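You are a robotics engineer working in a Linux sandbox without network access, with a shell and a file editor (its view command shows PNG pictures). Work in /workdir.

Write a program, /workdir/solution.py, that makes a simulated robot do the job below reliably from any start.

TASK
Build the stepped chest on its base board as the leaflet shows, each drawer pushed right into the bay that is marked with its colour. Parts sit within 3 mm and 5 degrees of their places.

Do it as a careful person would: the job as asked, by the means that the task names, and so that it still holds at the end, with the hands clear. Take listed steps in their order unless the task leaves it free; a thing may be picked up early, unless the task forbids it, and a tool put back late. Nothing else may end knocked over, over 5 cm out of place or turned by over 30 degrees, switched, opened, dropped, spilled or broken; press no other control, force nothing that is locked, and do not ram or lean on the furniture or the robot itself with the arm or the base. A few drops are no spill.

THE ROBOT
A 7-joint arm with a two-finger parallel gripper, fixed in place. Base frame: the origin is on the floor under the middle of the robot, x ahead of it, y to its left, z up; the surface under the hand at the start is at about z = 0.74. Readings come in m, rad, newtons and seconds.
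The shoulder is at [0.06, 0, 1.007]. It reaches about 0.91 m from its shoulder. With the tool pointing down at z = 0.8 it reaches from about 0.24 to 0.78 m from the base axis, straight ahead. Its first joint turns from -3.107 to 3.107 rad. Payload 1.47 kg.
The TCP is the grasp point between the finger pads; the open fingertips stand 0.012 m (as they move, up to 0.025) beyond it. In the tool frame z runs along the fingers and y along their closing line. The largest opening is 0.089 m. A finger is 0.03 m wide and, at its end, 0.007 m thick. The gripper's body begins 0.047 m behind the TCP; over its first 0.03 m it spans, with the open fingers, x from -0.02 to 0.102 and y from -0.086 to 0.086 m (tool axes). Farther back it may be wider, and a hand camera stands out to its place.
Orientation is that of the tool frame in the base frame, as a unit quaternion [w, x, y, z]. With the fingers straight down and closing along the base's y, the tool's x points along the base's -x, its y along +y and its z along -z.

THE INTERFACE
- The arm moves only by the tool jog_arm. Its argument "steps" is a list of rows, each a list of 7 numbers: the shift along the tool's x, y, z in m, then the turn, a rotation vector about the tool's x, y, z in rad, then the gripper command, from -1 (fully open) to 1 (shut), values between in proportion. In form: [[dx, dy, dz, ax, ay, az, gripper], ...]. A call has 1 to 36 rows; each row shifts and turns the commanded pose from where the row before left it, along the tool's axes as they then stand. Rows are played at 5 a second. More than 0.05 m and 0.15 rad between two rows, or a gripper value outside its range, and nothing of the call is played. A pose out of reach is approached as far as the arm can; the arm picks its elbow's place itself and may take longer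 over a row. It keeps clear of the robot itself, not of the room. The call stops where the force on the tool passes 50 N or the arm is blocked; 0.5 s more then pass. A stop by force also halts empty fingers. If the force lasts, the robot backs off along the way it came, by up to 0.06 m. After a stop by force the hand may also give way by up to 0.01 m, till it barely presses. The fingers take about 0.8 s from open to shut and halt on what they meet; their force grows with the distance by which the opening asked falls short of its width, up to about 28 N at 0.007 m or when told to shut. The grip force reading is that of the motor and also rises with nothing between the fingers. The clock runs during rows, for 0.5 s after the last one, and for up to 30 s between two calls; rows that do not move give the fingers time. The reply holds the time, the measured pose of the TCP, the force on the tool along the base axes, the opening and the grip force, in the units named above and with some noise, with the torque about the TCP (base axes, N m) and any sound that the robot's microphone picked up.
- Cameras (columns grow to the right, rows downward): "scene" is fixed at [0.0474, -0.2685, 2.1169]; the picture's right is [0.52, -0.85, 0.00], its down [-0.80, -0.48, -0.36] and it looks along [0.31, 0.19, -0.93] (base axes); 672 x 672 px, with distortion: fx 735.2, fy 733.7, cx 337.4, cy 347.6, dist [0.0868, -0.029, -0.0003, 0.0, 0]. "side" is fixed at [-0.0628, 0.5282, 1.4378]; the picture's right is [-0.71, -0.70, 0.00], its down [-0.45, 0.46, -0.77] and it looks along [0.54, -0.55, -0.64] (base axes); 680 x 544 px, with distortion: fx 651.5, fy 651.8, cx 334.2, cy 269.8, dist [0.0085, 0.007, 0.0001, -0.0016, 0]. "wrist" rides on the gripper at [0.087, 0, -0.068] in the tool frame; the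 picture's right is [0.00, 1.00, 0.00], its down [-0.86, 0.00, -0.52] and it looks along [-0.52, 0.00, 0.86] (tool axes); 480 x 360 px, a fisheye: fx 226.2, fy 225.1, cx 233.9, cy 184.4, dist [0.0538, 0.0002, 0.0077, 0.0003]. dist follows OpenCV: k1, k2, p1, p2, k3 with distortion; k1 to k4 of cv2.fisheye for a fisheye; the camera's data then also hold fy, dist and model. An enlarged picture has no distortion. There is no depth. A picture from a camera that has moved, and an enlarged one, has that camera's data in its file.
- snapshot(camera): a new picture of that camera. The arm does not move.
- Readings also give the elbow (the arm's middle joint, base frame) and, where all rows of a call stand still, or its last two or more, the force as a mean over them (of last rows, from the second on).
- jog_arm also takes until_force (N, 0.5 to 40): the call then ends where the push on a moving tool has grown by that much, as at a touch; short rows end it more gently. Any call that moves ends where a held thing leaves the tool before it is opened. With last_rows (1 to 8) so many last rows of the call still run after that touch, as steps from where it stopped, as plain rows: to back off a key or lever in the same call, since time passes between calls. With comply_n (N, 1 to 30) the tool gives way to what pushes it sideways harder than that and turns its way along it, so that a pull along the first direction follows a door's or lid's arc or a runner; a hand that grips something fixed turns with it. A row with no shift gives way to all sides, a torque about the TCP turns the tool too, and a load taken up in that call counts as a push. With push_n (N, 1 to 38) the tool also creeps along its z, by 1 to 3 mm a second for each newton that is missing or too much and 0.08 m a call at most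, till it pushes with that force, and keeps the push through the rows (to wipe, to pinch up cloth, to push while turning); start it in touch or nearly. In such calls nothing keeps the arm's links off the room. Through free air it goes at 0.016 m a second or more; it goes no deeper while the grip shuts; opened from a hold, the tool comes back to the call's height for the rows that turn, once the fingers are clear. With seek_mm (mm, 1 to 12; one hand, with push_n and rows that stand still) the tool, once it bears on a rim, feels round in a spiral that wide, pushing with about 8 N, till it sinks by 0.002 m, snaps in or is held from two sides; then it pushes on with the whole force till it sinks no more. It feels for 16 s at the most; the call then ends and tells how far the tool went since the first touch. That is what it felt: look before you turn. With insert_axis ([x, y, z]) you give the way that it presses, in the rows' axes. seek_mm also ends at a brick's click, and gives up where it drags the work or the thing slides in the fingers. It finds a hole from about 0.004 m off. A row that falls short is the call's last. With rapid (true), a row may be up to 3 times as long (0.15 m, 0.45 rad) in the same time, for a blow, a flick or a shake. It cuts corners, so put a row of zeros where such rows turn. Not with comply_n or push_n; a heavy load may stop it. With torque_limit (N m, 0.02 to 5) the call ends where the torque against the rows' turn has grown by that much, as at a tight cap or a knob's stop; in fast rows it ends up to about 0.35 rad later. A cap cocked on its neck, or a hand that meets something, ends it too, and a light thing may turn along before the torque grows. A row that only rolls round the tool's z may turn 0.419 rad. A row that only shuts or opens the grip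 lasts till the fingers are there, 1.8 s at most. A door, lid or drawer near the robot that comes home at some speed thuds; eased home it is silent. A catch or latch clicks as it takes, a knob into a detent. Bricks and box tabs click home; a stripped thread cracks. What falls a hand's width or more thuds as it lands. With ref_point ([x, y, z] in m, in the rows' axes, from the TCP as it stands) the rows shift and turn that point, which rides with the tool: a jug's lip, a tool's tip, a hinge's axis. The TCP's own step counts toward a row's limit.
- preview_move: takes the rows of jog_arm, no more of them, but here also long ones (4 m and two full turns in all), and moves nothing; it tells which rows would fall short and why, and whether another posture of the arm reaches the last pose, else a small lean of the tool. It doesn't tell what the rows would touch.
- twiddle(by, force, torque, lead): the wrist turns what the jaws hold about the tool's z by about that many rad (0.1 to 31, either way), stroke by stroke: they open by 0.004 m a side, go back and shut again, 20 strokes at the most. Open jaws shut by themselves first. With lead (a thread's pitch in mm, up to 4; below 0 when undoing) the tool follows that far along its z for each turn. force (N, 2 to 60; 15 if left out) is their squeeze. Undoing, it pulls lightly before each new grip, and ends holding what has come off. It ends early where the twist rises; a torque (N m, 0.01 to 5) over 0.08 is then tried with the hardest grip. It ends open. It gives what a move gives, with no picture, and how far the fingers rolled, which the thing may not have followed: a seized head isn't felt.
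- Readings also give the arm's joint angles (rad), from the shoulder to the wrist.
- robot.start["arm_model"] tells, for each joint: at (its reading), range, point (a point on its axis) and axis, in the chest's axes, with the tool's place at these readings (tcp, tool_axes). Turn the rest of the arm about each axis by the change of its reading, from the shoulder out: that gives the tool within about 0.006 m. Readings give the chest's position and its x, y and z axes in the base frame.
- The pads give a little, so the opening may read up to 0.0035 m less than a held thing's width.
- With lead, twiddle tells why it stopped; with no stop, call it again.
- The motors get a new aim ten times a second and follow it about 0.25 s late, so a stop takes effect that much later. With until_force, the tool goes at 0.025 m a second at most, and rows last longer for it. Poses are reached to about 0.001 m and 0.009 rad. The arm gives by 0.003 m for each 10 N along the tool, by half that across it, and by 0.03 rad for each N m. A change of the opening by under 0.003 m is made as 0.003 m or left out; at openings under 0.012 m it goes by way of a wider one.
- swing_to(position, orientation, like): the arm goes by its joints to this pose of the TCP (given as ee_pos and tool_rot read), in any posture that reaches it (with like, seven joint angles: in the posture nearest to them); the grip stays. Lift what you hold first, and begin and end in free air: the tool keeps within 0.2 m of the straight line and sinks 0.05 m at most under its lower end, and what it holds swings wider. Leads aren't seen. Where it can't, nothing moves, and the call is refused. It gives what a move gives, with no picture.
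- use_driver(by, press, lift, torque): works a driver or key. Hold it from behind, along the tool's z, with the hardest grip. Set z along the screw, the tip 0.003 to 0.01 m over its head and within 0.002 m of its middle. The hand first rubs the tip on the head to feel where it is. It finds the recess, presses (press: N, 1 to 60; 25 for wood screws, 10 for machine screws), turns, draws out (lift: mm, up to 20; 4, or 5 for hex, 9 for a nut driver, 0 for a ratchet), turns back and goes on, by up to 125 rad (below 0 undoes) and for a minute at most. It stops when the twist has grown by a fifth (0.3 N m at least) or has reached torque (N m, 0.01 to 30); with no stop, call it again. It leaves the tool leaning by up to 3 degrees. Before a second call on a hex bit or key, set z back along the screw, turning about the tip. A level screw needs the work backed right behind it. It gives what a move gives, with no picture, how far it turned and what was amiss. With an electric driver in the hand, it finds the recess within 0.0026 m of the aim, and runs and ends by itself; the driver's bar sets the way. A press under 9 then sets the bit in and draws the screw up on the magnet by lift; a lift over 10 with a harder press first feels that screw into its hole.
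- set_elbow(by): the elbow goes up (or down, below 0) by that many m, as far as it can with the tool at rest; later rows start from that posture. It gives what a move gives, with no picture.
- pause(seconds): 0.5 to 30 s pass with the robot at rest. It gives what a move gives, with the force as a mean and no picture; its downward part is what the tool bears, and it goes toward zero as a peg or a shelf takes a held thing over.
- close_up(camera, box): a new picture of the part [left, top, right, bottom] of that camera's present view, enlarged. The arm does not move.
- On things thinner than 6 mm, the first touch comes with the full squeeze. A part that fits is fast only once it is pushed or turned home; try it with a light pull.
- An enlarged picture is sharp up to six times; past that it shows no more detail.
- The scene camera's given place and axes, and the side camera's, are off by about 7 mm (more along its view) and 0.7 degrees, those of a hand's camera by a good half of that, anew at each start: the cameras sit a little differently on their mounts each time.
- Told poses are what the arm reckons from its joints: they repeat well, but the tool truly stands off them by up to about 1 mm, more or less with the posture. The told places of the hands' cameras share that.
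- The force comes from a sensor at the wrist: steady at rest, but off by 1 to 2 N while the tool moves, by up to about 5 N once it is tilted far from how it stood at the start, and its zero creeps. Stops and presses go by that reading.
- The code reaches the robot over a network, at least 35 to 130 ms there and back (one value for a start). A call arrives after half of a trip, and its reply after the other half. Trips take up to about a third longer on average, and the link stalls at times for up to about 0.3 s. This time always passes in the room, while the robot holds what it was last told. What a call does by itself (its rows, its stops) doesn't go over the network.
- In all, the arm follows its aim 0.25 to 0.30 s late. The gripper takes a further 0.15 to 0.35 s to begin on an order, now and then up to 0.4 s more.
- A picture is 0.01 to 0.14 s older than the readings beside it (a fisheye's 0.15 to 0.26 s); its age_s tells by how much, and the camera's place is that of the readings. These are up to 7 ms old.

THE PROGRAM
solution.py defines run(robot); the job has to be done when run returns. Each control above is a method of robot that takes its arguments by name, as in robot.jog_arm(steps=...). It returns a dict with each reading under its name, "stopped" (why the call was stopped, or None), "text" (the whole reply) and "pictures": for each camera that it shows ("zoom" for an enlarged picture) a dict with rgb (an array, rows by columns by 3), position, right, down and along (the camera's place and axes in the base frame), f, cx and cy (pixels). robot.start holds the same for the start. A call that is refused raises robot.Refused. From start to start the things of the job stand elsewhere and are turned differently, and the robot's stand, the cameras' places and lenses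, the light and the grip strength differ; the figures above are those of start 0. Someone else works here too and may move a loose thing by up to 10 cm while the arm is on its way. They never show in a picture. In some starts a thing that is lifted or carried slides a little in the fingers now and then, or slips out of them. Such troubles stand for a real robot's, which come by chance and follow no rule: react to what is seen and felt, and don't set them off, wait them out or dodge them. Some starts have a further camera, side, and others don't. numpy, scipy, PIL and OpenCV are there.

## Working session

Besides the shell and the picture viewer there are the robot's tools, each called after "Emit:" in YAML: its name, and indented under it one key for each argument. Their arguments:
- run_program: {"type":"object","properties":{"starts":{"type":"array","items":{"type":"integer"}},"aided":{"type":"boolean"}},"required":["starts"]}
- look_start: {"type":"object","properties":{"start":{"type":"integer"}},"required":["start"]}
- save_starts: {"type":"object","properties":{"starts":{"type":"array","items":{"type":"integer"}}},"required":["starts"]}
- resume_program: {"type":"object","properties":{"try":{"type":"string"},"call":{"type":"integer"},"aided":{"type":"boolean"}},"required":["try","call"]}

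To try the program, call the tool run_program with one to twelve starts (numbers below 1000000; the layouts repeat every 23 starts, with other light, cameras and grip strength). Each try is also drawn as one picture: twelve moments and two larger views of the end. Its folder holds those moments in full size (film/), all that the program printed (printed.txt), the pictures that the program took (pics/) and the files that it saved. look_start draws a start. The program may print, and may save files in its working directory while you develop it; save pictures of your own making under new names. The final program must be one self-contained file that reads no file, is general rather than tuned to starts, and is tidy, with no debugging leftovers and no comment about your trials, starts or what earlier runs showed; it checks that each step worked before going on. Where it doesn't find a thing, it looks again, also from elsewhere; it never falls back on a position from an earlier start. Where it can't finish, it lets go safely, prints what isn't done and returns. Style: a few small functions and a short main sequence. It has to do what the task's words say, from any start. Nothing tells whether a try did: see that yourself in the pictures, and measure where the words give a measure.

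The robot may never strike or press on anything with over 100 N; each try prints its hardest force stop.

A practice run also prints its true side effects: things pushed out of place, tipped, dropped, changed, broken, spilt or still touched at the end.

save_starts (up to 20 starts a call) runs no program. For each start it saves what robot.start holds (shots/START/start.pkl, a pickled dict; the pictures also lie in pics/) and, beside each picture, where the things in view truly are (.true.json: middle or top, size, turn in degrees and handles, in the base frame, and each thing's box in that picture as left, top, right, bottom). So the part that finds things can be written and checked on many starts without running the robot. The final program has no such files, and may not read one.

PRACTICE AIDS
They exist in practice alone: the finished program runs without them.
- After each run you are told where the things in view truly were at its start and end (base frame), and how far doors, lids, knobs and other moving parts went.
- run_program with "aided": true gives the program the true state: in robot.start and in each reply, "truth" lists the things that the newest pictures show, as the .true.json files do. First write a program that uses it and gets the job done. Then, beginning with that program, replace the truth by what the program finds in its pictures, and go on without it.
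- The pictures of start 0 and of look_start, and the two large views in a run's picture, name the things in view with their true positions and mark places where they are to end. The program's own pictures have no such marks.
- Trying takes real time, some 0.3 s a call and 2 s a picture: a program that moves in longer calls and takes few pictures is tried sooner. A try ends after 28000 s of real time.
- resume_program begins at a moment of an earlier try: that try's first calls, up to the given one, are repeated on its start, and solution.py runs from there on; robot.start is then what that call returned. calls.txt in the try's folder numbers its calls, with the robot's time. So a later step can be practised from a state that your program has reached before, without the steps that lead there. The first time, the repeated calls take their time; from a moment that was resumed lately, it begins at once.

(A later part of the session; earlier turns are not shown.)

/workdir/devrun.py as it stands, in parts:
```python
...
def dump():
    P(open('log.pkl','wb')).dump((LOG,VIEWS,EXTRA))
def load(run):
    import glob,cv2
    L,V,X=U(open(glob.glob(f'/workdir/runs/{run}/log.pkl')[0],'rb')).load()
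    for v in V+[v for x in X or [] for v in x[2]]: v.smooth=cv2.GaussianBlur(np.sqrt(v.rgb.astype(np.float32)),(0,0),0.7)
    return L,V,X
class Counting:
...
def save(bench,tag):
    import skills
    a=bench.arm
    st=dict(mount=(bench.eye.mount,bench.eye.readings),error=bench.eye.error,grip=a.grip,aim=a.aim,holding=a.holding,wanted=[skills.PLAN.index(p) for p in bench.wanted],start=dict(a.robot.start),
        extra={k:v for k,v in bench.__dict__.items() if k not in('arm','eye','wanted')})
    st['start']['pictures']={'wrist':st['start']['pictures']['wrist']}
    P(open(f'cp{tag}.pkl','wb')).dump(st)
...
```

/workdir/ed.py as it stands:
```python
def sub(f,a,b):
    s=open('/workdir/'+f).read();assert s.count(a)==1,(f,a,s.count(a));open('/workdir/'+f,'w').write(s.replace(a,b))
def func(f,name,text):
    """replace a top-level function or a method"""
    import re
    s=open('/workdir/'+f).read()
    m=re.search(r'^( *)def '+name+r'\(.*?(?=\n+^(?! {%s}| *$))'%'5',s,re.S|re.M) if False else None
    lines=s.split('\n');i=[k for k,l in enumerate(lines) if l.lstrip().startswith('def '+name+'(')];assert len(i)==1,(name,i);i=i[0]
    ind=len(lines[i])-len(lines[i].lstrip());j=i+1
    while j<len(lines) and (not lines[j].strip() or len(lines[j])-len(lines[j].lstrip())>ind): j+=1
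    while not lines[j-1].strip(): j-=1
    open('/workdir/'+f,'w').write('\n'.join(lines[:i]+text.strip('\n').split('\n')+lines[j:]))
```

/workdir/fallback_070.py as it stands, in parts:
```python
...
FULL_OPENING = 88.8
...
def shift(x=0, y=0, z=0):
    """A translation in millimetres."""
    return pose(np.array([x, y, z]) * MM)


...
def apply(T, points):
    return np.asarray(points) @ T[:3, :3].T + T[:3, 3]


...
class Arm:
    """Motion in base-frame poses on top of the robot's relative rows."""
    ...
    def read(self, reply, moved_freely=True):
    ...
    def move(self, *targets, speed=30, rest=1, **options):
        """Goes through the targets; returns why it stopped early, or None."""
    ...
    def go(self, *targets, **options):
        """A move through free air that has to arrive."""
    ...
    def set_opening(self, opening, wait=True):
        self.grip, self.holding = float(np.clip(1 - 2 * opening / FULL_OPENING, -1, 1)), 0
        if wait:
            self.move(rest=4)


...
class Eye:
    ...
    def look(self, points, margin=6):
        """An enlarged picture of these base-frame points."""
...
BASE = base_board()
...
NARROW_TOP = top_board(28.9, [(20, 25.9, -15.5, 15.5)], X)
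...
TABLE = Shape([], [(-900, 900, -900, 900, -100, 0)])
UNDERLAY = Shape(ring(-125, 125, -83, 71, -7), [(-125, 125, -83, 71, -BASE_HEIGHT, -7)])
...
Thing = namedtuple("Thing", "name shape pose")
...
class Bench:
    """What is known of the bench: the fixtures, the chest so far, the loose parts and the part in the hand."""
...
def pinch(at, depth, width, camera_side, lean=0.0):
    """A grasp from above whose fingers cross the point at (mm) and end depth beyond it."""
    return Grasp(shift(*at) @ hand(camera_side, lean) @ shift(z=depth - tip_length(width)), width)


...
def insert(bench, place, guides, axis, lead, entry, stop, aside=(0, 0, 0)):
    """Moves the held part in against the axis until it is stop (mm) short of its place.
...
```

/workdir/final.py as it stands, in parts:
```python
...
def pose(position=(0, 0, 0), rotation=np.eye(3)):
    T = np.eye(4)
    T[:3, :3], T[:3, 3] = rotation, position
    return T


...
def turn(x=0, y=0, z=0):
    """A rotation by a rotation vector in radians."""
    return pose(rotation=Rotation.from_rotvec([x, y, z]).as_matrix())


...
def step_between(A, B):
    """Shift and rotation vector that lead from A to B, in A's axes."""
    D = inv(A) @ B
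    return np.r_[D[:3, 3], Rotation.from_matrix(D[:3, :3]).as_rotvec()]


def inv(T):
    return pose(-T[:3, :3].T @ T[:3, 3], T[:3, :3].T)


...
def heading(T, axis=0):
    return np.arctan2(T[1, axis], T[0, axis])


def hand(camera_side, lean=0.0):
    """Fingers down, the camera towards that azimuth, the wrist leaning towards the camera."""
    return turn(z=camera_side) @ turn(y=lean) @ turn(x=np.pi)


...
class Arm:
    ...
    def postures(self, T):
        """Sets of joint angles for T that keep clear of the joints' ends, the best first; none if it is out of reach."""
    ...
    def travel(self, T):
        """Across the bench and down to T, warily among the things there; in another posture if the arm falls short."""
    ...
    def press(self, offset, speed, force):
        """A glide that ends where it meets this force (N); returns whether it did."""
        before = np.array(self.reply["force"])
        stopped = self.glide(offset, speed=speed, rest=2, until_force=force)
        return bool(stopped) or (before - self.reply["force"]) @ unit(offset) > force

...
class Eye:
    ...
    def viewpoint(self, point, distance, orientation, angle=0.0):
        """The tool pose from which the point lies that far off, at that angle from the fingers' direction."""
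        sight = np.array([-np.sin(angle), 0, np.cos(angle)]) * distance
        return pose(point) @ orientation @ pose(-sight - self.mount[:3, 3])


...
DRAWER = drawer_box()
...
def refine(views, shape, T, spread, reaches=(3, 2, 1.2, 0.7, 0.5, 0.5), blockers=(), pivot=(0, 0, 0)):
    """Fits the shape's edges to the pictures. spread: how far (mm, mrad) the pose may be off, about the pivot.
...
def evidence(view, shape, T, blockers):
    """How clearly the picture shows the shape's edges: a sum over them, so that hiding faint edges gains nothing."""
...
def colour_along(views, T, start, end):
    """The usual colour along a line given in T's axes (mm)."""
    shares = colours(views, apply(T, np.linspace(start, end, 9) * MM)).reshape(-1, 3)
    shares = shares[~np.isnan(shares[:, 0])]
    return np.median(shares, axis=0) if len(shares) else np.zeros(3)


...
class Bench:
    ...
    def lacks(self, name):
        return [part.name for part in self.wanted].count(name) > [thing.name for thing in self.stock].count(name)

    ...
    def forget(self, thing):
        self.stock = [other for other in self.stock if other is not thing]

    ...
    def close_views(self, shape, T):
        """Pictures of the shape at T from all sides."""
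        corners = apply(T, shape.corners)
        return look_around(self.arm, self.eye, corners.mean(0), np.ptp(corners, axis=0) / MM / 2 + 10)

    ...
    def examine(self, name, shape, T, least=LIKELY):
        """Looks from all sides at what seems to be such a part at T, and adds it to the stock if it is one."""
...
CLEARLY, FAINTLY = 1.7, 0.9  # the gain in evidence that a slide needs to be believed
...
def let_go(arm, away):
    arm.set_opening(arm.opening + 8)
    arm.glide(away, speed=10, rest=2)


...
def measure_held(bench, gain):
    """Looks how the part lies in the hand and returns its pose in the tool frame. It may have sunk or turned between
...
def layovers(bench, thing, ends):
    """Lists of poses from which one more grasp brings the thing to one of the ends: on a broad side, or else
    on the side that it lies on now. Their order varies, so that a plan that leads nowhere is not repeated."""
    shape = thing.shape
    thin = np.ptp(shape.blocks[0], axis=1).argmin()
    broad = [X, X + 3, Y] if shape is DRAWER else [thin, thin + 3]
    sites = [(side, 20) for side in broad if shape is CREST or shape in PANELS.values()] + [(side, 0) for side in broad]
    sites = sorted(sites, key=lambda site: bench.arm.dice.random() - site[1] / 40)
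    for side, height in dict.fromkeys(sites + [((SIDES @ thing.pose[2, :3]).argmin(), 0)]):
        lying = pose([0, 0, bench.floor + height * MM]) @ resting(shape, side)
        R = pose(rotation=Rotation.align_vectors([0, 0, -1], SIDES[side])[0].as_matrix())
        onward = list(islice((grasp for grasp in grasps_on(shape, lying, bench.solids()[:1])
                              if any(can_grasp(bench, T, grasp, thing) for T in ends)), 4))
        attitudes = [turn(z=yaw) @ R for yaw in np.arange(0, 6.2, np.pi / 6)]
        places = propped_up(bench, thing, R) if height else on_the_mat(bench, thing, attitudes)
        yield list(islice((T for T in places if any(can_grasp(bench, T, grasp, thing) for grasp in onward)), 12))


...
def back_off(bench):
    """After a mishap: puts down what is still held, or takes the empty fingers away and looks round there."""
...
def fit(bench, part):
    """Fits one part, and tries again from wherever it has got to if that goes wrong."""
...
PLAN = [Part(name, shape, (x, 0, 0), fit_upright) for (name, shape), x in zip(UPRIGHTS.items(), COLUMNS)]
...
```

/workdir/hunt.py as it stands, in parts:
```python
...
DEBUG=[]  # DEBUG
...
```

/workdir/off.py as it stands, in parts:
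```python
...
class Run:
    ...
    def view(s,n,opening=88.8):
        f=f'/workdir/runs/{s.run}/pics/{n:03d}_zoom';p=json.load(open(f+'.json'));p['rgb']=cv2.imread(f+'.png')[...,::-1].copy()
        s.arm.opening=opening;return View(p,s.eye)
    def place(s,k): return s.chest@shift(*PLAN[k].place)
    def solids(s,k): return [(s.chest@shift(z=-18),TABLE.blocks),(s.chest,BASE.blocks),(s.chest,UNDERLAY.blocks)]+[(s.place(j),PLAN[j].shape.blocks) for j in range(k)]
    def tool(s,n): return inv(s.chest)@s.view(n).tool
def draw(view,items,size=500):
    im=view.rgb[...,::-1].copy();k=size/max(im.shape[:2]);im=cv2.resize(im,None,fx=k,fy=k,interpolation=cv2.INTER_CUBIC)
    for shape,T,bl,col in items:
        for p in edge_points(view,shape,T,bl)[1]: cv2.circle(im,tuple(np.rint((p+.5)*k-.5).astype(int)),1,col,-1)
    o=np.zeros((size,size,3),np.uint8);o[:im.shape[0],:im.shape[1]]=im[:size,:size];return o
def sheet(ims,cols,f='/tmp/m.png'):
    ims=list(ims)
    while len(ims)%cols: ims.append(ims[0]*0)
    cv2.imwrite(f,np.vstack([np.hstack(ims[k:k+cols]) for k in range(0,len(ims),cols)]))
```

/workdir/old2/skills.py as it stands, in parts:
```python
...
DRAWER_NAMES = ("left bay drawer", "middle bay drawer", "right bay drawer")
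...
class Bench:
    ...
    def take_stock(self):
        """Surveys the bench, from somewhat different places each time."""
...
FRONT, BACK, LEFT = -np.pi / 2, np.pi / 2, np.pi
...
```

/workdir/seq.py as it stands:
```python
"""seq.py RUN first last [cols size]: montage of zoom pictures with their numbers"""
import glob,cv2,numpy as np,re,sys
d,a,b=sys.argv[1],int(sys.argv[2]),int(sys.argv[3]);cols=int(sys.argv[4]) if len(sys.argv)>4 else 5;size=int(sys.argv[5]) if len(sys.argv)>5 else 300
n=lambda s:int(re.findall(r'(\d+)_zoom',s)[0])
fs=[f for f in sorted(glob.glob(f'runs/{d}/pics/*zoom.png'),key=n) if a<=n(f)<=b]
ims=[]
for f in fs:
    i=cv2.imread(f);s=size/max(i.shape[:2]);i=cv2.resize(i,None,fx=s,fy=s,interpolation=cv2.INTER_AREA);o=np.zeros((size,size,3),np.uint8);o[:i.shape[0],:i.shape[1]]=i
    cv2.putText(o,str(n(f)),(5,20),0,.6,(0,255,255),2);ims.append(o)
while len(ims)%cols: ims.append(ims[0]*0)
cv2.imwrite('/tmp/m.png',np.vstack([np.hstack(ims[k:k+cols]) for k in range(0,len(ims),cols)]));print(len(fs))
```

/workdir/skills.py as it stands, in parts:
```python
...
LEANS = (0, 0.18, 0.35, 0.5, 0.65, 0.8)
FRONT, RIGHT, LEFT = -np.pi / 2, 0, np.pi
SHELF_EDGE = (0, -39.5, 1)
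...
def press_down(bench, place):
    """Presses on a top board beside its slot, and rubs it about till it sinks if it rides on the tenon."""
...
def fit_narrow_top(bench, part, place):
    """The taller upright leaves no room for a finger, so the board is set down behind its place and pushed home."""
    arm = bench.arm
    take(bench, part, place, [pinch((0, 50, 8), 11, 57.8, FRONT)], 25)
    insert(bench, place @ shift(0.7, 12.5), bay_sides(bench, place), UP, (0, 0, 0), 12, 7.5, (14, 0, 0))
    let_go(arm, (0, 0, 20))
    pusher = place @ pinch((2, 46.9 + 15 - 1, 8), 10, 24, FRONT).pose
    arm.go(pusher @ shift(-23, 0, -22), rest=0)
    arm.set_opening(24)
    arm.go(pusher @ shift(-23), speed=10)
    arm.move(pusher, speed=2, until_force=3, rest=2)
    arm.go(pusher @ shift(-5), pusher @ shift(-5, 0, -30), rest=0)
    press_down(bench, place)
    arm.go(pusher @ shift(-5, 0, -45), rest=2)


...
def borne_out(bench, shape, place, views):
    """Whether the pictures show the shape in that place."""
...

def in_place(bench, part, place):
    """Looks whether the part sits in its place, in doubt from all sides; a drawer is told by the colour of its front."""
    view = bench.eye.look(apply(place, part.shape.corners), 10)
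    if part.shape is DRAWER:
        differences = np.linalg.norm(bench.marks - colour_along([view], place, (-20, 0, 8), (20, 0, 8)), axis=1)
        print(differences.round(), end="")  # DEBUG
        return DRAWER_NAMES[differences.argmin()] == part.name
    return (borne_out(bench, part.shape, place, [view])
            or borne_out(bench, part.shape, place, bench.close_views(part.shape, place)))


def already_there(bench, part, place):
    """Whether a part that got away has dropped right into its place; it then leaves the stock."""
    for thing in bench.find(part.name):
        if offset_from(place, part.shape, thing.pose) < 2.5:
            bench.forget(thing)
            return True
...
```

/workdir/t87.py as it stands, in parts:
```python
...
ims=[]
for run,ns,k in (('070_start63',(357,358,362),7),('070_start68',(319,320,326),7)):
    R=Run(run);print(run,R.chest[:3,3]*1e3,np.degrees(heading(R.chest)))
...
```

View /tmp/m.png

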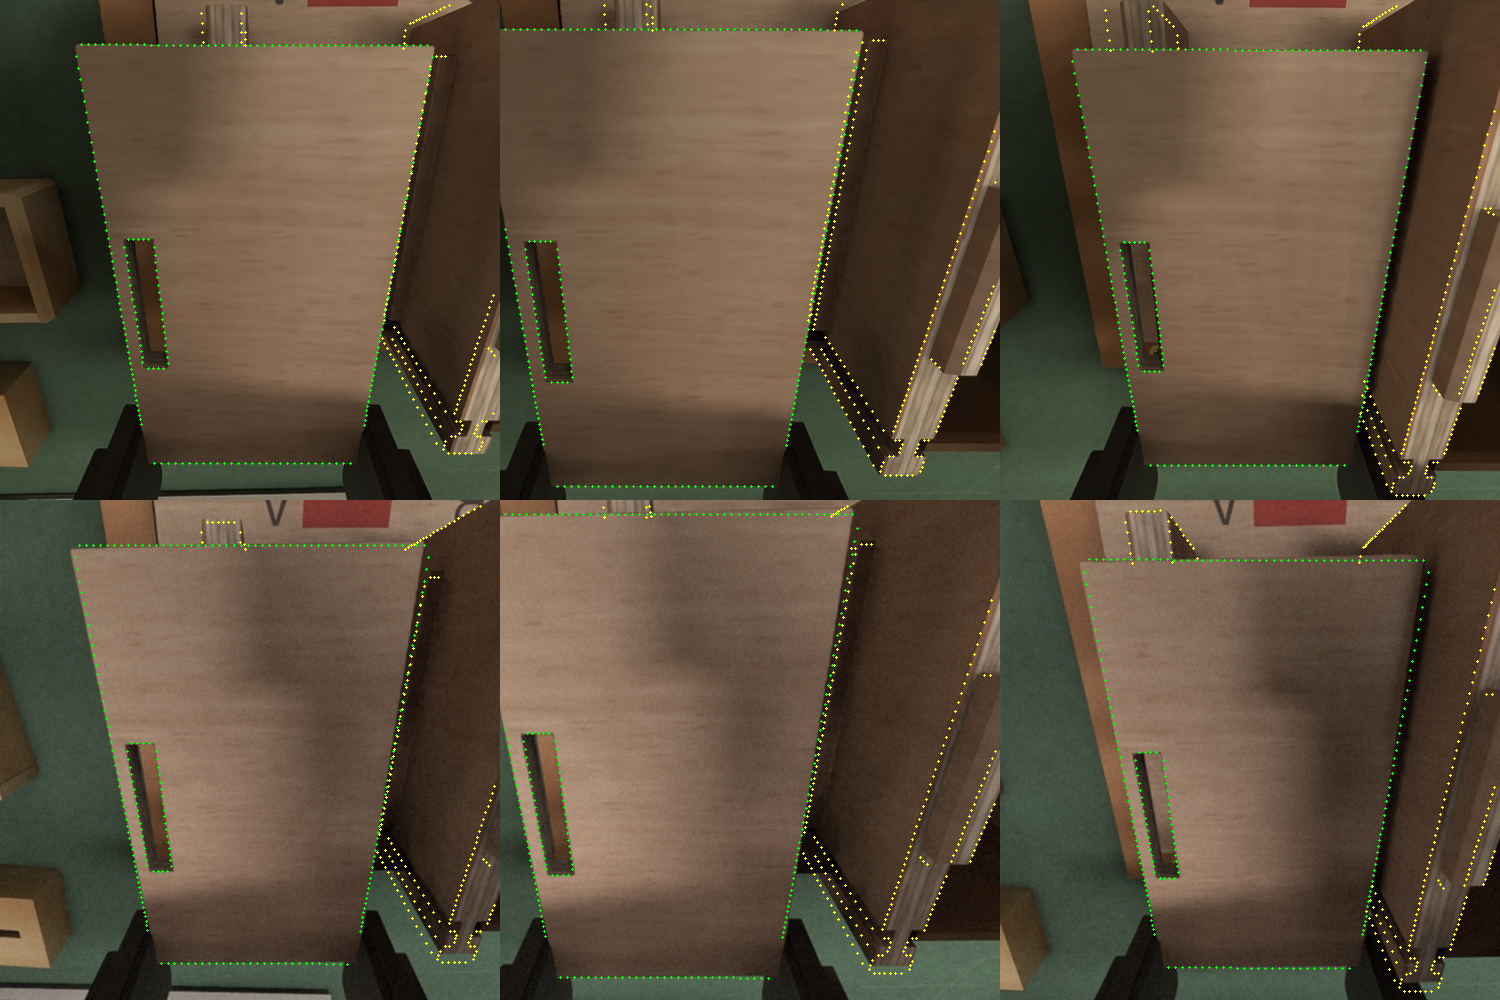

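```bash
cd /workdir; cat > t88.py <<'EOF'
from off import *
R=Run('070_start63');ims=[]
for ns,k,op in (((236,),3,17),((262,),4,17),((305,),5,4),((331,),6,4),((344,),7,12),((376,),7,0),((381,384,387,390,393),7,88)):
    vs=[R.view(n,op) for n in ns];print(ns,end=' ');it=[]
    for j in range(min(k,4)):
        bl=[x for i,x in enumerate(R.solids(k)) if i!=3+j]
        G,s=refine(vs,PLAN[j].shape,R.place(j),(1.5,1.5,0.5,10,30,20),(3,2,1.2,.7,.5,.5),bl);it.append((PLAN[j].shape,G,bl,(0,255,255)))
        if s>.3: print('|',j,step_between(R.place(j),G)*1e3,round(s,2),end=' ')
    print();ims.append(draw(vs[0],it,380))
sheet(ims,4,'/tmp/a.png')
EOF
python3 t88.py
```

```text
(236,) | 1 [ 0.1  0.5 -0.   2.6 -7.8  2.1] 0.89 | 2 [0.1 0.  0.  1.2 0.8 1.6] 0.82 
(262,) | 2 [ -1.7  -0.1   0.    0.3 -13.   -0.7] 0.74 | 3 [ -1.4   0.6   0.1   2.9 -11.2  -6.1] 0.8 
(305,) | 0 [-0.9  0.7 -0.   2.4 -2.3  4. ] 0.94 | 1 [-1.2  0.5 -0.1  3.3  0.3 -5.2] 0.86 | 2 [-0.7  0.2 -0.   2.  -5.8 -4.2] 0.86 
(331,) | 1 [  0.1   0.4   0.    4.5 -24.8   0.6] 0.89 | 2 [-1.   0.3 -0.   2.6 -0.6 -7.1] 0.8 | 3 [-1.1  0.5 -0.1  7.7 -5.5 -2.1] 0.71 
(344,) | 2 [-1.  -0.2  0.1  3.4 -9.1  4.1] 0.73 | 3 [-1.2 -0.2  0.1  0.9  2.5 -3.6] 0.99 
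(376,) | 2 [-1.9 -0.7 -0.1 -2.9 -6.4  7.4] 0.81 | 3 [-1.1  0.1 -0.2 -2.7 38.  -2.8] 0.82 
(381, 384, 387, 390, 393) | 1 [  0.3  -0.8  -0.1 -14.   -7.1  -0.8] 0.94 | 2 [ 0.3  0.4 -0.5  7.  -8.9  4.9] 0.57 | 3 [-0.1  0.8  0.8  2.3 38.5 -4.8] 0.47 
```

```bash
cd /workdir
cat > probe2.py <<'EOF'
import sys,pickle
sys.path.insert(0,'/workdir')
from skills import *
np.set_printoptions(suppress=True,precision=1,linewidth=200)
def setup(robot,run,k):
    st=pickle.load(open(f"/workdir/shots/{run.split('start')[1]}/start.pkl",'rb'));now=robot.start;robot.start=st
    b=Bench(Arm(robot),PLAN);b.chest,b.eye.error=pickle.load(open(f'/tmp/cal_{run}.pkl','rb'));b.floor=b.chest[2,3]-.018
    b.arm.read(now,False);b.arm.grip=float(np.clip(1-2*b.arm.opening/FULL_OPENING,-1,1))
    b.fixtures=[Thing("table",TABLE,b.chest@shift(z=-18)),Thing("base board",BASE,b.chest),Thing("underlay",UNDERLAY,b.chest)]
    b.built=[Thing(p.name,p.shape,b.chest@shift(*p.place)) for p in PLAN[:k]];b.wanted=PLAN[k:];b.last_seen=b.chest[:3,3]
    return b
def tell(b,tag,word,points):
    b.eye.look(points,20);r=b.arm.robot.snapshot(camera='wrist')
    print(tag,[(((np.array(t['centre'])-b.chest[:3,3])@b.chest[:3,:3]*1e3).round(1).tolist(),t.get('yaw'),t.get('tilt')) for t in r['truth'] if word in t['name'] and np.linalg.norm(np.array(t['centre'])-b.chest[:3,3])<.17],'F',np.round(b.arm.reply['force'],1))
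EOF
cat > solution.py <<'EOF'
import sys
sys.path.insert(0,'/workdir')
from probe2 import *
def run(robot):
    b=setup(robot,'070_start63',7);arm=b.arm;place=b.chest@shift(*PLAN[7].place);pts=apply(place,NARROW_TOP.corners)
    T=lambda tag:tell(b,tag,'narrow',pts)
    T('released')
    pusher = place @ pinch((2, 46.9 + 15 - 1, 8), 10, 24, FRONT).pose
    arm.go(pusher @ shift(-23, 0, -22), rest=0)
    arm.set_opening(24)
    arm.go(pusher @ shift(-23), speed=10);T('behind')
    for d in (-10,-5,0):
        arm.move(pusher@shift(d), speed=2, until_force=3, rest=2);T(f'push {d}')
    arm.go(pusher @ shift(-5), pusher @ shift(-5, 0, -30), rest=0);T('up')
    press_down(b,place);T('pressed')
EOF
```

```text
(no output)
```

Emit:
resume_program:
  try: "070_start63"
  call: 321
  aided: true

```text
start 63: the program ran to its end; ended at 593 s after 24 calls; force stops 0; side effects: none; picture: runs/072_start63/film.png
truly, at the start (base frame, m): tall end upright middle [0.664, 0.311, 0.819], turned -68.0 degrees; tall inner upright middle [0.702, 0.216, 0.819], turned -68.0 degrees; medium upright middle [0.646, 0.356, 0.797], turned -68.0 degrees; short upright middle [0.683, 0.265, 0.775], turned -68.0 degrees; tall back panel middle [0.619, -0.276, 0.807], turned -92.0 degrees; medium back panel middle [0.621, -0.206, 0.787], turned -92.0 degrees; short back panel middle [0.616, -0.346, 0.775], turned -92.0 degrees; wide top board middle [0.337, 0.342, 0.764], turned -84.0 degrees; narrow top board middle [0.348, 0.239, 0.764], turned -84.0 degrees; narrow top board middle [0.358, 0.147, 0.764], turned -84.0 degrees; crest strip middle [0.614, -0.416, 0.77], turned -92.0 degrees; blue chest drawer middle [0.505, -0.277, 0.758], turned -89.0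 degrees; shelf board middle [0.482, 0.403, 0.763], turned -95.0 degrees; blue chest drawer middle [0.35, -0.119, 0.758], turned 121.0 degrees; shelf board middle [0.474, 0.318, 0.763], turned -95.0 degrees; blue chest drawer middle [0.372, -0.416, 0.758], turned -86.0 degrees
truly, at the end (base frame, m): tall end upright middle [0.516, 0.106, 0.819], turned -90.0 degrees; tall inner upright middle [0.516, 0.047, 0.819], turned -90.0 degrees; medium upright middle [0.516, -0.009, 0.797], turned -90.0 degrees; short upright middle [0.515, -0.066, 0.775], turned -90.0 degrees; tall back panel middle [0.553, 0.078, 0.821], turned -90.0 degrees; medium back panel middle [0.553, 0.021, 0.799], turned -90.0 degrees; short back panel middle [0.553, -0.036, 0.777], turned -90.0 degrees; wide top board middle [0.337, 0.342, 0.764], turned -84.0 degrees; narrow top board middle [0.499, -0.037, 0.779], turned -90.0 degrees; narrow top board middle [0.358, 0.147, 0.764], turned -84.0 degrees; crest strip middle [0.612, -0.416, 0.77], turned -92.0 degrees; blue chest drawer middle [0.505, -0.277, 0.758], turned -89.0 degrees; shelf board middle [0.482, 0.403, 0.763], turned -95.0 degrees; blue chest drawer middle [0.35, -0.119, 0.758], turned 121.0 degrees; shelf board middle [0.474, 0.318, 0.763], turned -95.0 degrees; blue chest drawer middle [0.372, -0.416, 0.758], turned -86.0 degrees
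released [([63.0, 11.7, 46.3], -90.0, 10)] F [-0.1 -0.7  0.5]
behind [([63.0, 11.7, 46.3], -90.0, 10)] F [-0.2 -0.3  0.6]
push -10 [([63.0, 6.7, 46.3], -90.0, 10)] F [ 0.  -0.5  0.6]
push -5 [([63.0, 1.7, 46.3], -90.0, 14)] F [-0.1 -0.6  0.9]
push 0 [([64.0, -3.3, 45.3], -91.0, 24)] F [-0.1 -0.4  0.9]
up [([64.0, -3.3, 45.3], -91.0, 24)] F [-0.3 -0.8  0.5]
high -0.1 pressed [([56.0, -17.3, 21.3], -90.0, 38)] F [-0.3 -0.4  0.8]
```

```bash
cd /workdir; cp fallback_070.py solution.py; ls runs/072_start63/pics | grep zoom.png | tr '\n' ' '; python3 seq.py 072_start63 0 1000 4 420
```

```text
368_zoom.png 373_zoom.png 376_zoom.png 379_zoom.png 382_zoom.png 385_zoom.png 390_zoom.png 7
```

View /tmp/m.png

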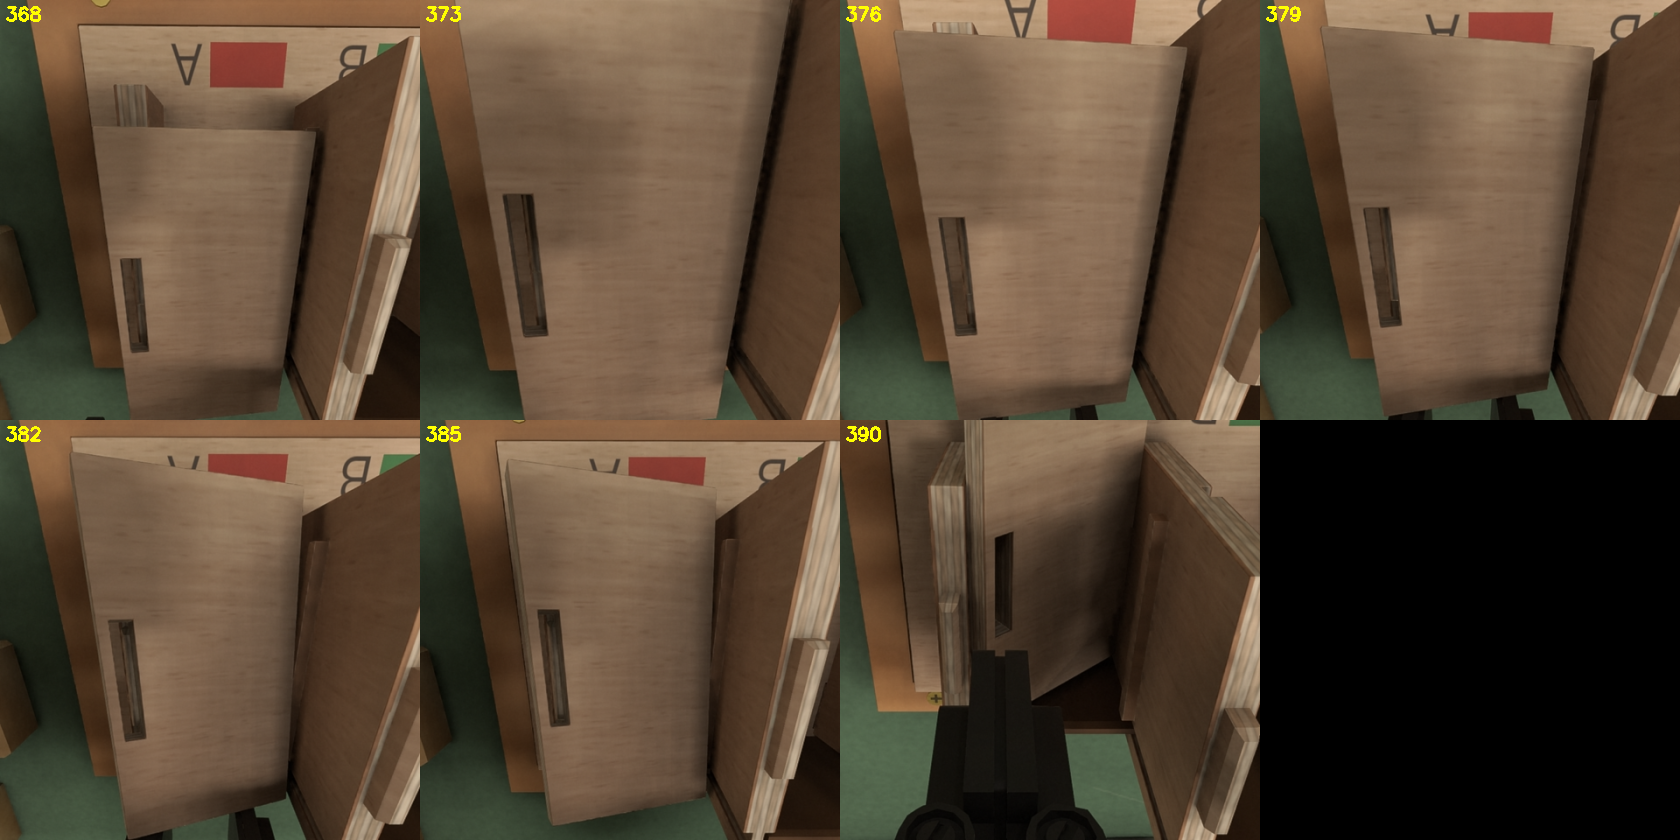

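```bash
cd /workdir; cat > t89.py <<'EOF'
from off import *
R=Run('070_start68');print(R.ns[-14:]);ims=[]
print(open('runs/070_start68/calls.txt').read().split('\n')[233:272])
sh=PLAN[6].shape
for n in (274,292,298,303):
    t=R.tool(n);print(n,t[:3,3]*1e3,'lean',round(np.arccos(-t[2,2]),2))
v=R.view(303,12);T,s=refine([v],sh,R.place(6),(1,1,2,20,20,20),(2,1.2,.7,.7),R.solids(6));print('in place',step_between(R.place(6),T)*1e3,s,evidence(v,sh,T,R.solids(6)))
ims.append(draw(v,[(sh,T,R.solids(6),(0,255,0))]))
for n in (292,298): ims.append(draw(R.view(n,4),[]))
for n in R.ns[-6:]: ims.append(draw(R.view(n,4),[]));cv2.putText(ims[-1],str(n),(5,20),0,.6,(0,255,255),2)
sheet(ims,3)
EOF
python3 t89.py
```

```text
[1779, 1783, 1793, 1798, 1805, 1806, 1815, 1826, 1831, 1839, 1840, 1847, 1852, 1883]
['234 405.1 s swing_to', '235 407.5 s jog_arm', '236 412.4 s jog_arm', '237 412.4 s close_up', '238 413.6 s jog_arm', '239 415.6 s jog_arm', '240 417.5 s jog_arm', '241 419.7 s jog_arm', '242 419.9 s preview_move', '243 420.0 s preview_move', '244 420.0 s preview_move', '245 420.1 s preview_move', '246 421.6 s preview_move', '247 421.8 s preview_move', '248 421.9 s preview_move', '249 422.1 s preview_move', '250 425.0 s jog_arm', '251 430.0 s swing_to', '252 431.9 s jog_arm', '253 433.7 s jog_arm', '254 433.8 s close_up', '255 435.0 s close_up', '256 436.1 s jog_arm', '257 437.5 s jog_arm', '258 438.7 s jog_arm', '259 438.7 s close_up', '260 441.9 s jog_arm', '261 446.8 s jog_arm', '262 448.8 s jog_arm', '263 450.8 s jog_arm', '264 450.8 s close_up', '265 453.6 s jog_arm', '266 458.4 s swing_to', '267 460.2 s jog_arm', '268 464.8 s jog_arm', '269 464.9 s close_up', '270 466.0 s jog_arm', '271 467.9 s jog_arm', '272 469.7 s jog_arm']
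274 [352.7  87.4  93.1] lean 0.5
292 [ 63.2  81.5 141.1] lean 0.49
298 [ 61.2  37.7 129.5] lean 0.52
303 [62.2 36.9 88.4] lean 0.52
in place [ 0.  -0.6 -0.1 15.7  0.5 -6.9] 0.9061620725078395 1.0807668523577472
```

View /tmp/m.png

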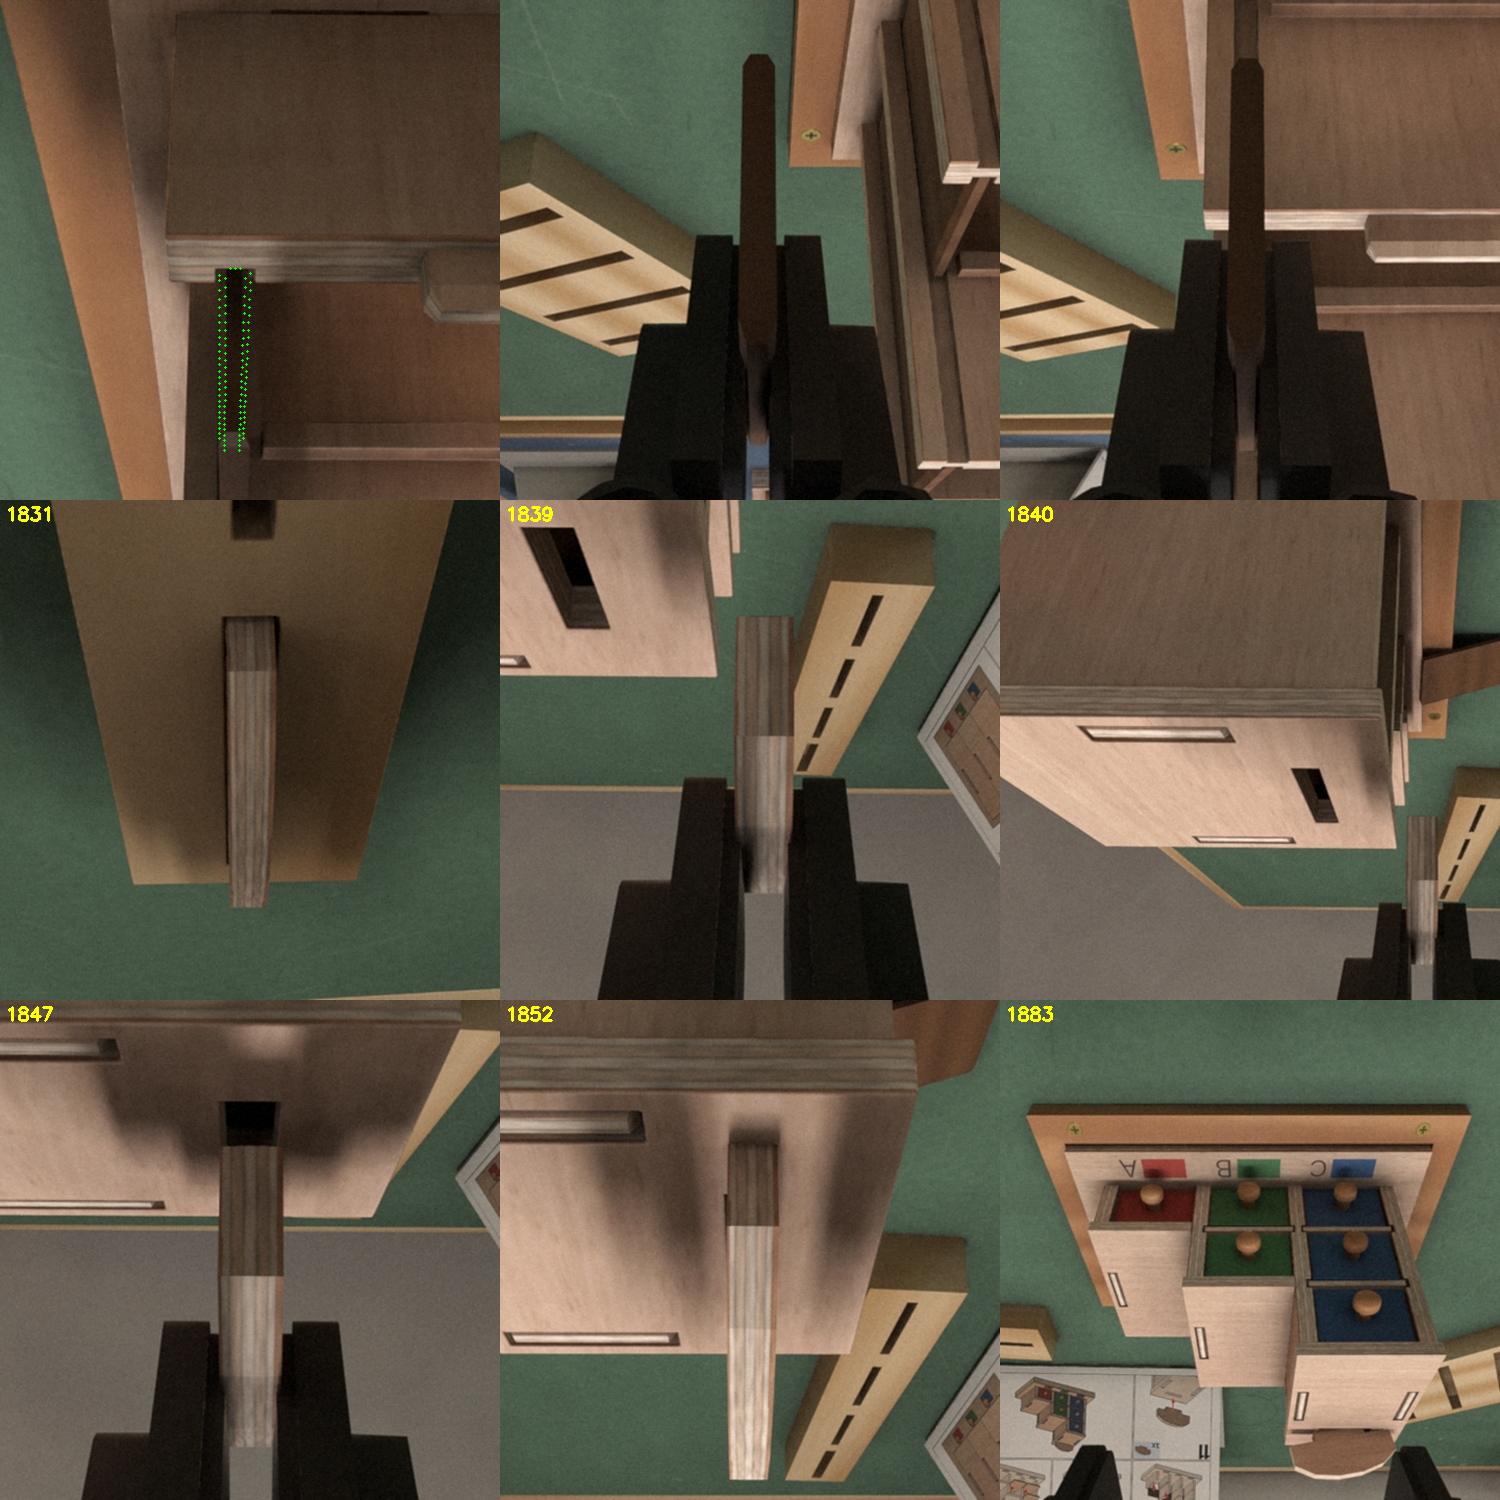

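```bash
cd /workdir; cat > /tmp/e.py <<'EOF'
import sys; sys.path.insert(0,'/workdir')
from ed import *
sub('skills.py','FRONT, RIGHT, LEFT = -np.pi / 2, 0, np.pi','FRONT, RIGHT, BACK, LEFT = -np.pi / 2, 0, np.pi / 2, np.pi')
func('skills.py','in_place','''
def in_place(bench, part, place):
    """Looks whether the part sits in its place, in doubt from all sides. A drawer is told by the colour of its front;
    the panels and the crest, which the hand sees edge-on, are also looked at from behind."""
    corners = apply(place, part.shape.corners)
    views = [bench.eye.look(corners, 10)]
    if part.shape is DRAWER:
        differences = np.linalg.norm(bench.marks - colour_along(views, place, (-20, 0, 8), (20, 0, 8)), axis=1)
        print(differences.round(), end="")  # DEBUG
        return DRAWER_NAMES[differences.argmin()] == part.name
    if part.fit in (fit_panel, fit_crest):
        bench.arm.travel(bench.eye.viewpoint(corners.mean(0), 0.27, hand(heading(place) + BACK), 0.55))
        views.append(bench.eye.look(corners, 10))
    return (all(borne_out(bench, part.shape, place, [view]) for view in views)
            or borne_out(bench, part.shape, place, bench.close_views(part.shape, place)))
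''')
sub('skills.py','place @ shift(0.7, 12.5)','place @ shift(y=12.5)')
EOF
python3 /tmp/e.py
cat >> off.py <<'EOF'
def stocked(run):
    """the bench after take_stock, from the run's pictures"""
    import devrun,io,contextlib
    c=f'/tmp/bench_{run}.pkl'
    if not os.path.exists(c):
        R=Run(run);b=Bench(R.arm,PLAN);R.eye=b.eye;it=iter(R.ns);b.arm.travel=b.arm.move=lambda *a,**k:None;b.eye.look=lambda *a:R.view(next(it))
        b.take_stock()
        devrun.P(open(c,'wb')).dump({k:v for k,v in b.__dict__.items() if k not in('arm','eye','wanted')})
    return devrun.U(open(c,'rb')).load()
EOF
cat > t90.py <<'EOF'
from off import *
s=stocked('070_start68');print(len(s['stock']),[(t.name[:9],(t.pose[:2,3]*1e3).round().tolist()) for t in s['stock'] if 'narrow' in t.name or 'panel' in t.name])
s=stocked('070_start63')
R=Run('070_start68')
for bx in (.465,.516,.566,.6):
  for by in (-.13,.07):
    out=[]
    for k in (4,5,6,19):
        place=pose([bx,by,.758])@turn(z=-np.pi/2)@shift(*PLAN[k].place);T=R.eye.viewpoint(apply(place,PLAN[k].shape.corners).mean(0),.27,hand(heading(place)+BACK),.55)
        out.append((len(R.arm.postures(T)),((T[:3,3]-[bx,by,.758])*1e3).round().tolist()))
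    print(bx,by,out)
EOF
python3 t90.py
```

```text
wide t 0.79 0.91 narrow 0.83 0.87 narrow 0.81 1.00 shelf  0.91 1.00 shelf  0.90 0.86 shelf  0.89 0.97   rack 0.89 0.85 0.74 0.78  rack 0.53 0.77 0.51 0.44  lacks [] spots 30
20 [('narrow to', [400.0, 93.0]), ('narrow to', [397.0, 186.0]), ('tall back', [657.0, -421.0]), ('medium ba', [664.0, -352.0]), ('short bac', [652.0, -489.0])]
wide t 0.82 1.00 narrow 0.83 0.74 close 0.64 narrow 0.78 0.78 shelf  0.91 1.00 shelf  0.89 0.82 shelf  0.88 0.72 close 0.75   rack 0.86 0.90 0.83 0.80  rack 0.82 0.91 0.54 0.47  lacks ['narrow top board'] spots 22
narrow 0.88 0.76   lacks [] spots 22
0.465 -0.13 [(1, [92.0, 57.0, 225.0]), (1, [92.0, -0.0, 203.0]), (1, [92.0, -57.0, 181.0]), (1, [83.0, 57.0, 304.0])]
0.465 0.07 [(1, [92.0, 57.0, 225.0]), (1, [92.0, -0.0, 203.0]), (1, [92.0, -57.0, 181.0]), (1, [83.0, 57.0, 304.0])]
0.516 -0.13 [(1, [92.0, 57.0, 225.0]), (1, [92.0, -0.0, 203.0]), (1, [92.0, -57.0, 181.0]), (1, [83.0, 57.0, 304.0])]
0.516 0.07 [(1, [92.0, 57.0, 225.0]), (1, [92.0, -0.0, 203.0]), (1, [92.0, -57.0, 181.0]), (1, [83.0, 57.0, 304.0])]
0.566 -0.13 [(1, [92.0, 57.0, 225.0]), (1, [92.0, -0.0, 203.0]), (1, [92.0, -57.0, 181.0]), (1, [83.0, 57.0, 304.0])]
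0.566 0.07 [(1, [92.0, 57.0, 225.0]), (1, [92.0, -0.0, 203.0]), (1, [92.0, -57.0, 181.0]), (1, [83.0, 57.0, 304.0])]
0.6 -0.13 [(1, [92.0, 57.0, 225.0]), (1, [92.0, -0.0, 203.0]), (1, [92.0, -57.0, 181.0]), (1, [83.0, 57.0, 304.0])]
0.6 0.07 [(1, [92.0, 57.0, 225.0]), (1, [92.0, -0.0, 203.0]), (1, [92.0, -57.0, 181.0]), (1, [83.0, 57.0, 304.0])]
```

```bash
cd /workdir; cat >> probe2.py <<'EOF'
def full(robot,run,k):
    """a bench with the run's stock, k parts built"""
    import devrun,off
    b=setup(robot,run,k);built=b.built;b.__dict__.update(off.stocked(run));b.built=built
    for p in PLAN[:k]: b.forget([t for t in b.stock if t.name==p.name][0])
    return b
def truth(b,word):
    r=b.arm.robot.snapshot(camera='wrist')
    print('TRUTH',[(((np.array(t['centre'])-b.chest[:3,3])@b.chest[:3,:3]*1e3).round(1).tolist(),t.get('yaw'),t.get('tilt'),t.get('size')) for t in r['truth'] if word in t['name']])
def dev(body):
    def run(robot):
        import devrun
        robot=devrun.Counting(robot);out=sys.stdout;sys.stdout=open('dbg.txt','w',buffering=1)
        try: body(robot)
        except (Trouble,Lost) as e: print('TROUBLE',e)
        finally: devrun.dump();sys.stdout=out
    return run
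EOF
cat > solution.py <<'EOF'
import sys
sys.path.insert(0,'/workdir')
import devrun
from probe2 import *
@dev
def run(robot):
    b=full(robot,'070_start68',6);arm=b.arm;part=PLAN[6];place=b.chest@shift(*part.place)
    thing=[t for t in b.stock if t.name==part.name][0];b.forget(thing)
    g=pinch((2,0,part.shape.size[2]),16,4,RIGHT,0.5);b.load=thing._replace(pose=inv(g.pose));arm.grip=1.0;arm.holding=arm.opening
    truth(b,'short back');print('nominal',apply(inv(b.chest)@arm.pose@b.load.pose,part.shape.middle)*1e3)
    h=measure_held(b,CLEARLY);print('est',apply(inv(b.chest)@arm.pose@h,part.shape.middle)*1e3)
    robot.close_up(camera='scene',box=[300,250,420,370])
    z0=(arm.pose[2,3]-b.chest[2,3])*1e3;print('z',z0)
    arm.press((0,0,-7),1.5,5);truth(b,'short back')
    for k in range(4):
        arm.press((0,0,-19.6),4,10);truth(b,'short back');print(np.round(arm.reply['force'],1))
    let_go(arm,(0,0,45));truth(b,'short back')
    ok=in_place(b,part,place);print('in place',ok)
    if not ok:
        back_off(b)
        if b.lacks(part.name): b.examine(part.name,part.shape,place)
        fit(b,part);truth(b,'short back')
    devrun.save(b,7)
EOF
```

```text
(no output)
```

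Emit:
resume_program:
  try: "070_start68"
  call: 259
  aided: true

```text
start 68: the program ran to its end; ended at 465 s after 21 calls; force stops 0; side effects: none; picture: runs/073_start68/film.png
truly, at the start (base frame, m): tall end upright middle [0.725, 0.121, 0.819], turned -61.0 degrees; tall inner upright middle [0.774, 0.032, 0.819], turned -61.0 degrees; medium upright middle [0.702, 0.163, 0.797], turned -61.0 degrees; short upright middle [0.749, 0.077, 0.775], turned -61.0 degrees; tall back panel middle [0.657, -0.42, 0.807], turned -96.0 degrees; medium back panel middle [0.664, -0.35, 0.787], turned -96.0 degrees; short back panel middle [0.65, -0.489, 0.775], turned -96.0 degrees; wide top board middle [0.392, 0.29, 0.764], turned -88.0 degrees; narrow top board middle [0.395, 0.186, 0.764], turned -88.0 degrees; narrow top board middle [0.398, 0.093, 0.764], turned -88.0 degrees; crest strip middle [0.643, -0.559, 0.77], turned -96.0 degrees; blue chest drawer middle [0.548, -0.436, 0.758], turned 98.0 degrees; shelf board middle [0.504, 0.28, 0.763], turned -90.0 degrees; blue chest drawer middle [0.437, -0.307, 0.758], turned -109.0 degrees; shelf board middle [0.504, 0.195, 0.763], turned -90.0 degrees; blue chest drawer middle [0.393, -0.498, 0.758], turned -86.0 degrees
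truly, at the end (base frame, m): tall end upright middle [0.566, -0.044, 0.819], turned -90.0 degrees; tall inner upright middle [0.566, -0.103, 0.819], turned -90.0 degrees; medium upright middle [0.566, -0.16, 0.797], turned -90.0 degrees; short upright middle [0.566, -0.215, 0.775], turned -90.0 degrees; tall back panel middle [0.603, -0.072, 0.821], turned 90.0 degrees; medium back panel middle [0.603, -0.13, 0.799], turned -90.0 degrees; short back panel middle [0.603, -0.186, 0.777], turned 90.0 degrees; wide top board middle [0.392, 0.29, 0.764], turned -88.0 degrees; narrow top board middle [0.395, 0.186, 0.764], turned -88.0 degrees; narrow top board middle [0.398, 0.093, 0.764], turned -88.0 degrees; crest strip middle [0.644, -0.559, 0.77], turned -96.0 degrees; blue chest drawer middle [0.548, -0.436, 0.758], turned 98.0 degrees; shelf board middle [0.504, 0.28, 0.763], turned -90.0 degrees; blue chest drawer middle [0.437, -0.307, 0.758], turned -109.0 degrees; shelf board middle [0.504, 0.195, 0.763], turned -90.0 degrees; blue chest drawer middle [0.393, -0.498, 0.758], turned -86.0 degrees
```

```bash
cd /workdir; cp fallback_070.py solution.py; d=$(ls -d runs/*_start68 | tail -1); echo $d; cat $d/dbg.txt
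```

```text
runs/073_start68
TRUTH [([57.4, 36.7, 104.4], 90.0, 2, [0.053, 0.004, 0.038])]
nominal [ 54.3  37.3 103.3]
held 0.76 SLID 0.85 g2.8 [  2.3  -0.9  -0.4   4.3 -28.   -5.2] est [ 56.1  36.3 102.9]
z 129.55610922179773
TRUTH [([57.4, 37.7, 97.4], 90.0, 2, [0.053, 0.004, 0.038])]
TRUTH [([56.4, 37.6, 77.4], 90.0, 2, [0.053, 0.004, 0.038])]
[-0.2  0.5 -0.4]
TRUTH [([56.4, 36.6, 58.4], 90.0, 2, [0.053, 0.004, 0.038])]
[ 0.   0.5 -0.3]
TRUTH [([56.4, 36.6, 39.4], 90.0, 2, [0.053, 0.004, 0.038])]
[ 0.1  0.6 -0.8]
TRUTH [([57.4, 36.7, 29.4], 90.0, 2, [0.053, 0.004, 0.038])]
[-0.4  0.8 -0.4]
TRUTH [([55.4, 36.6, 19.4], 90.0, 0, [0.053, 0.004, 0.038])]
ok 0.96 0.9 ok 0.87 1.8 in place True
```

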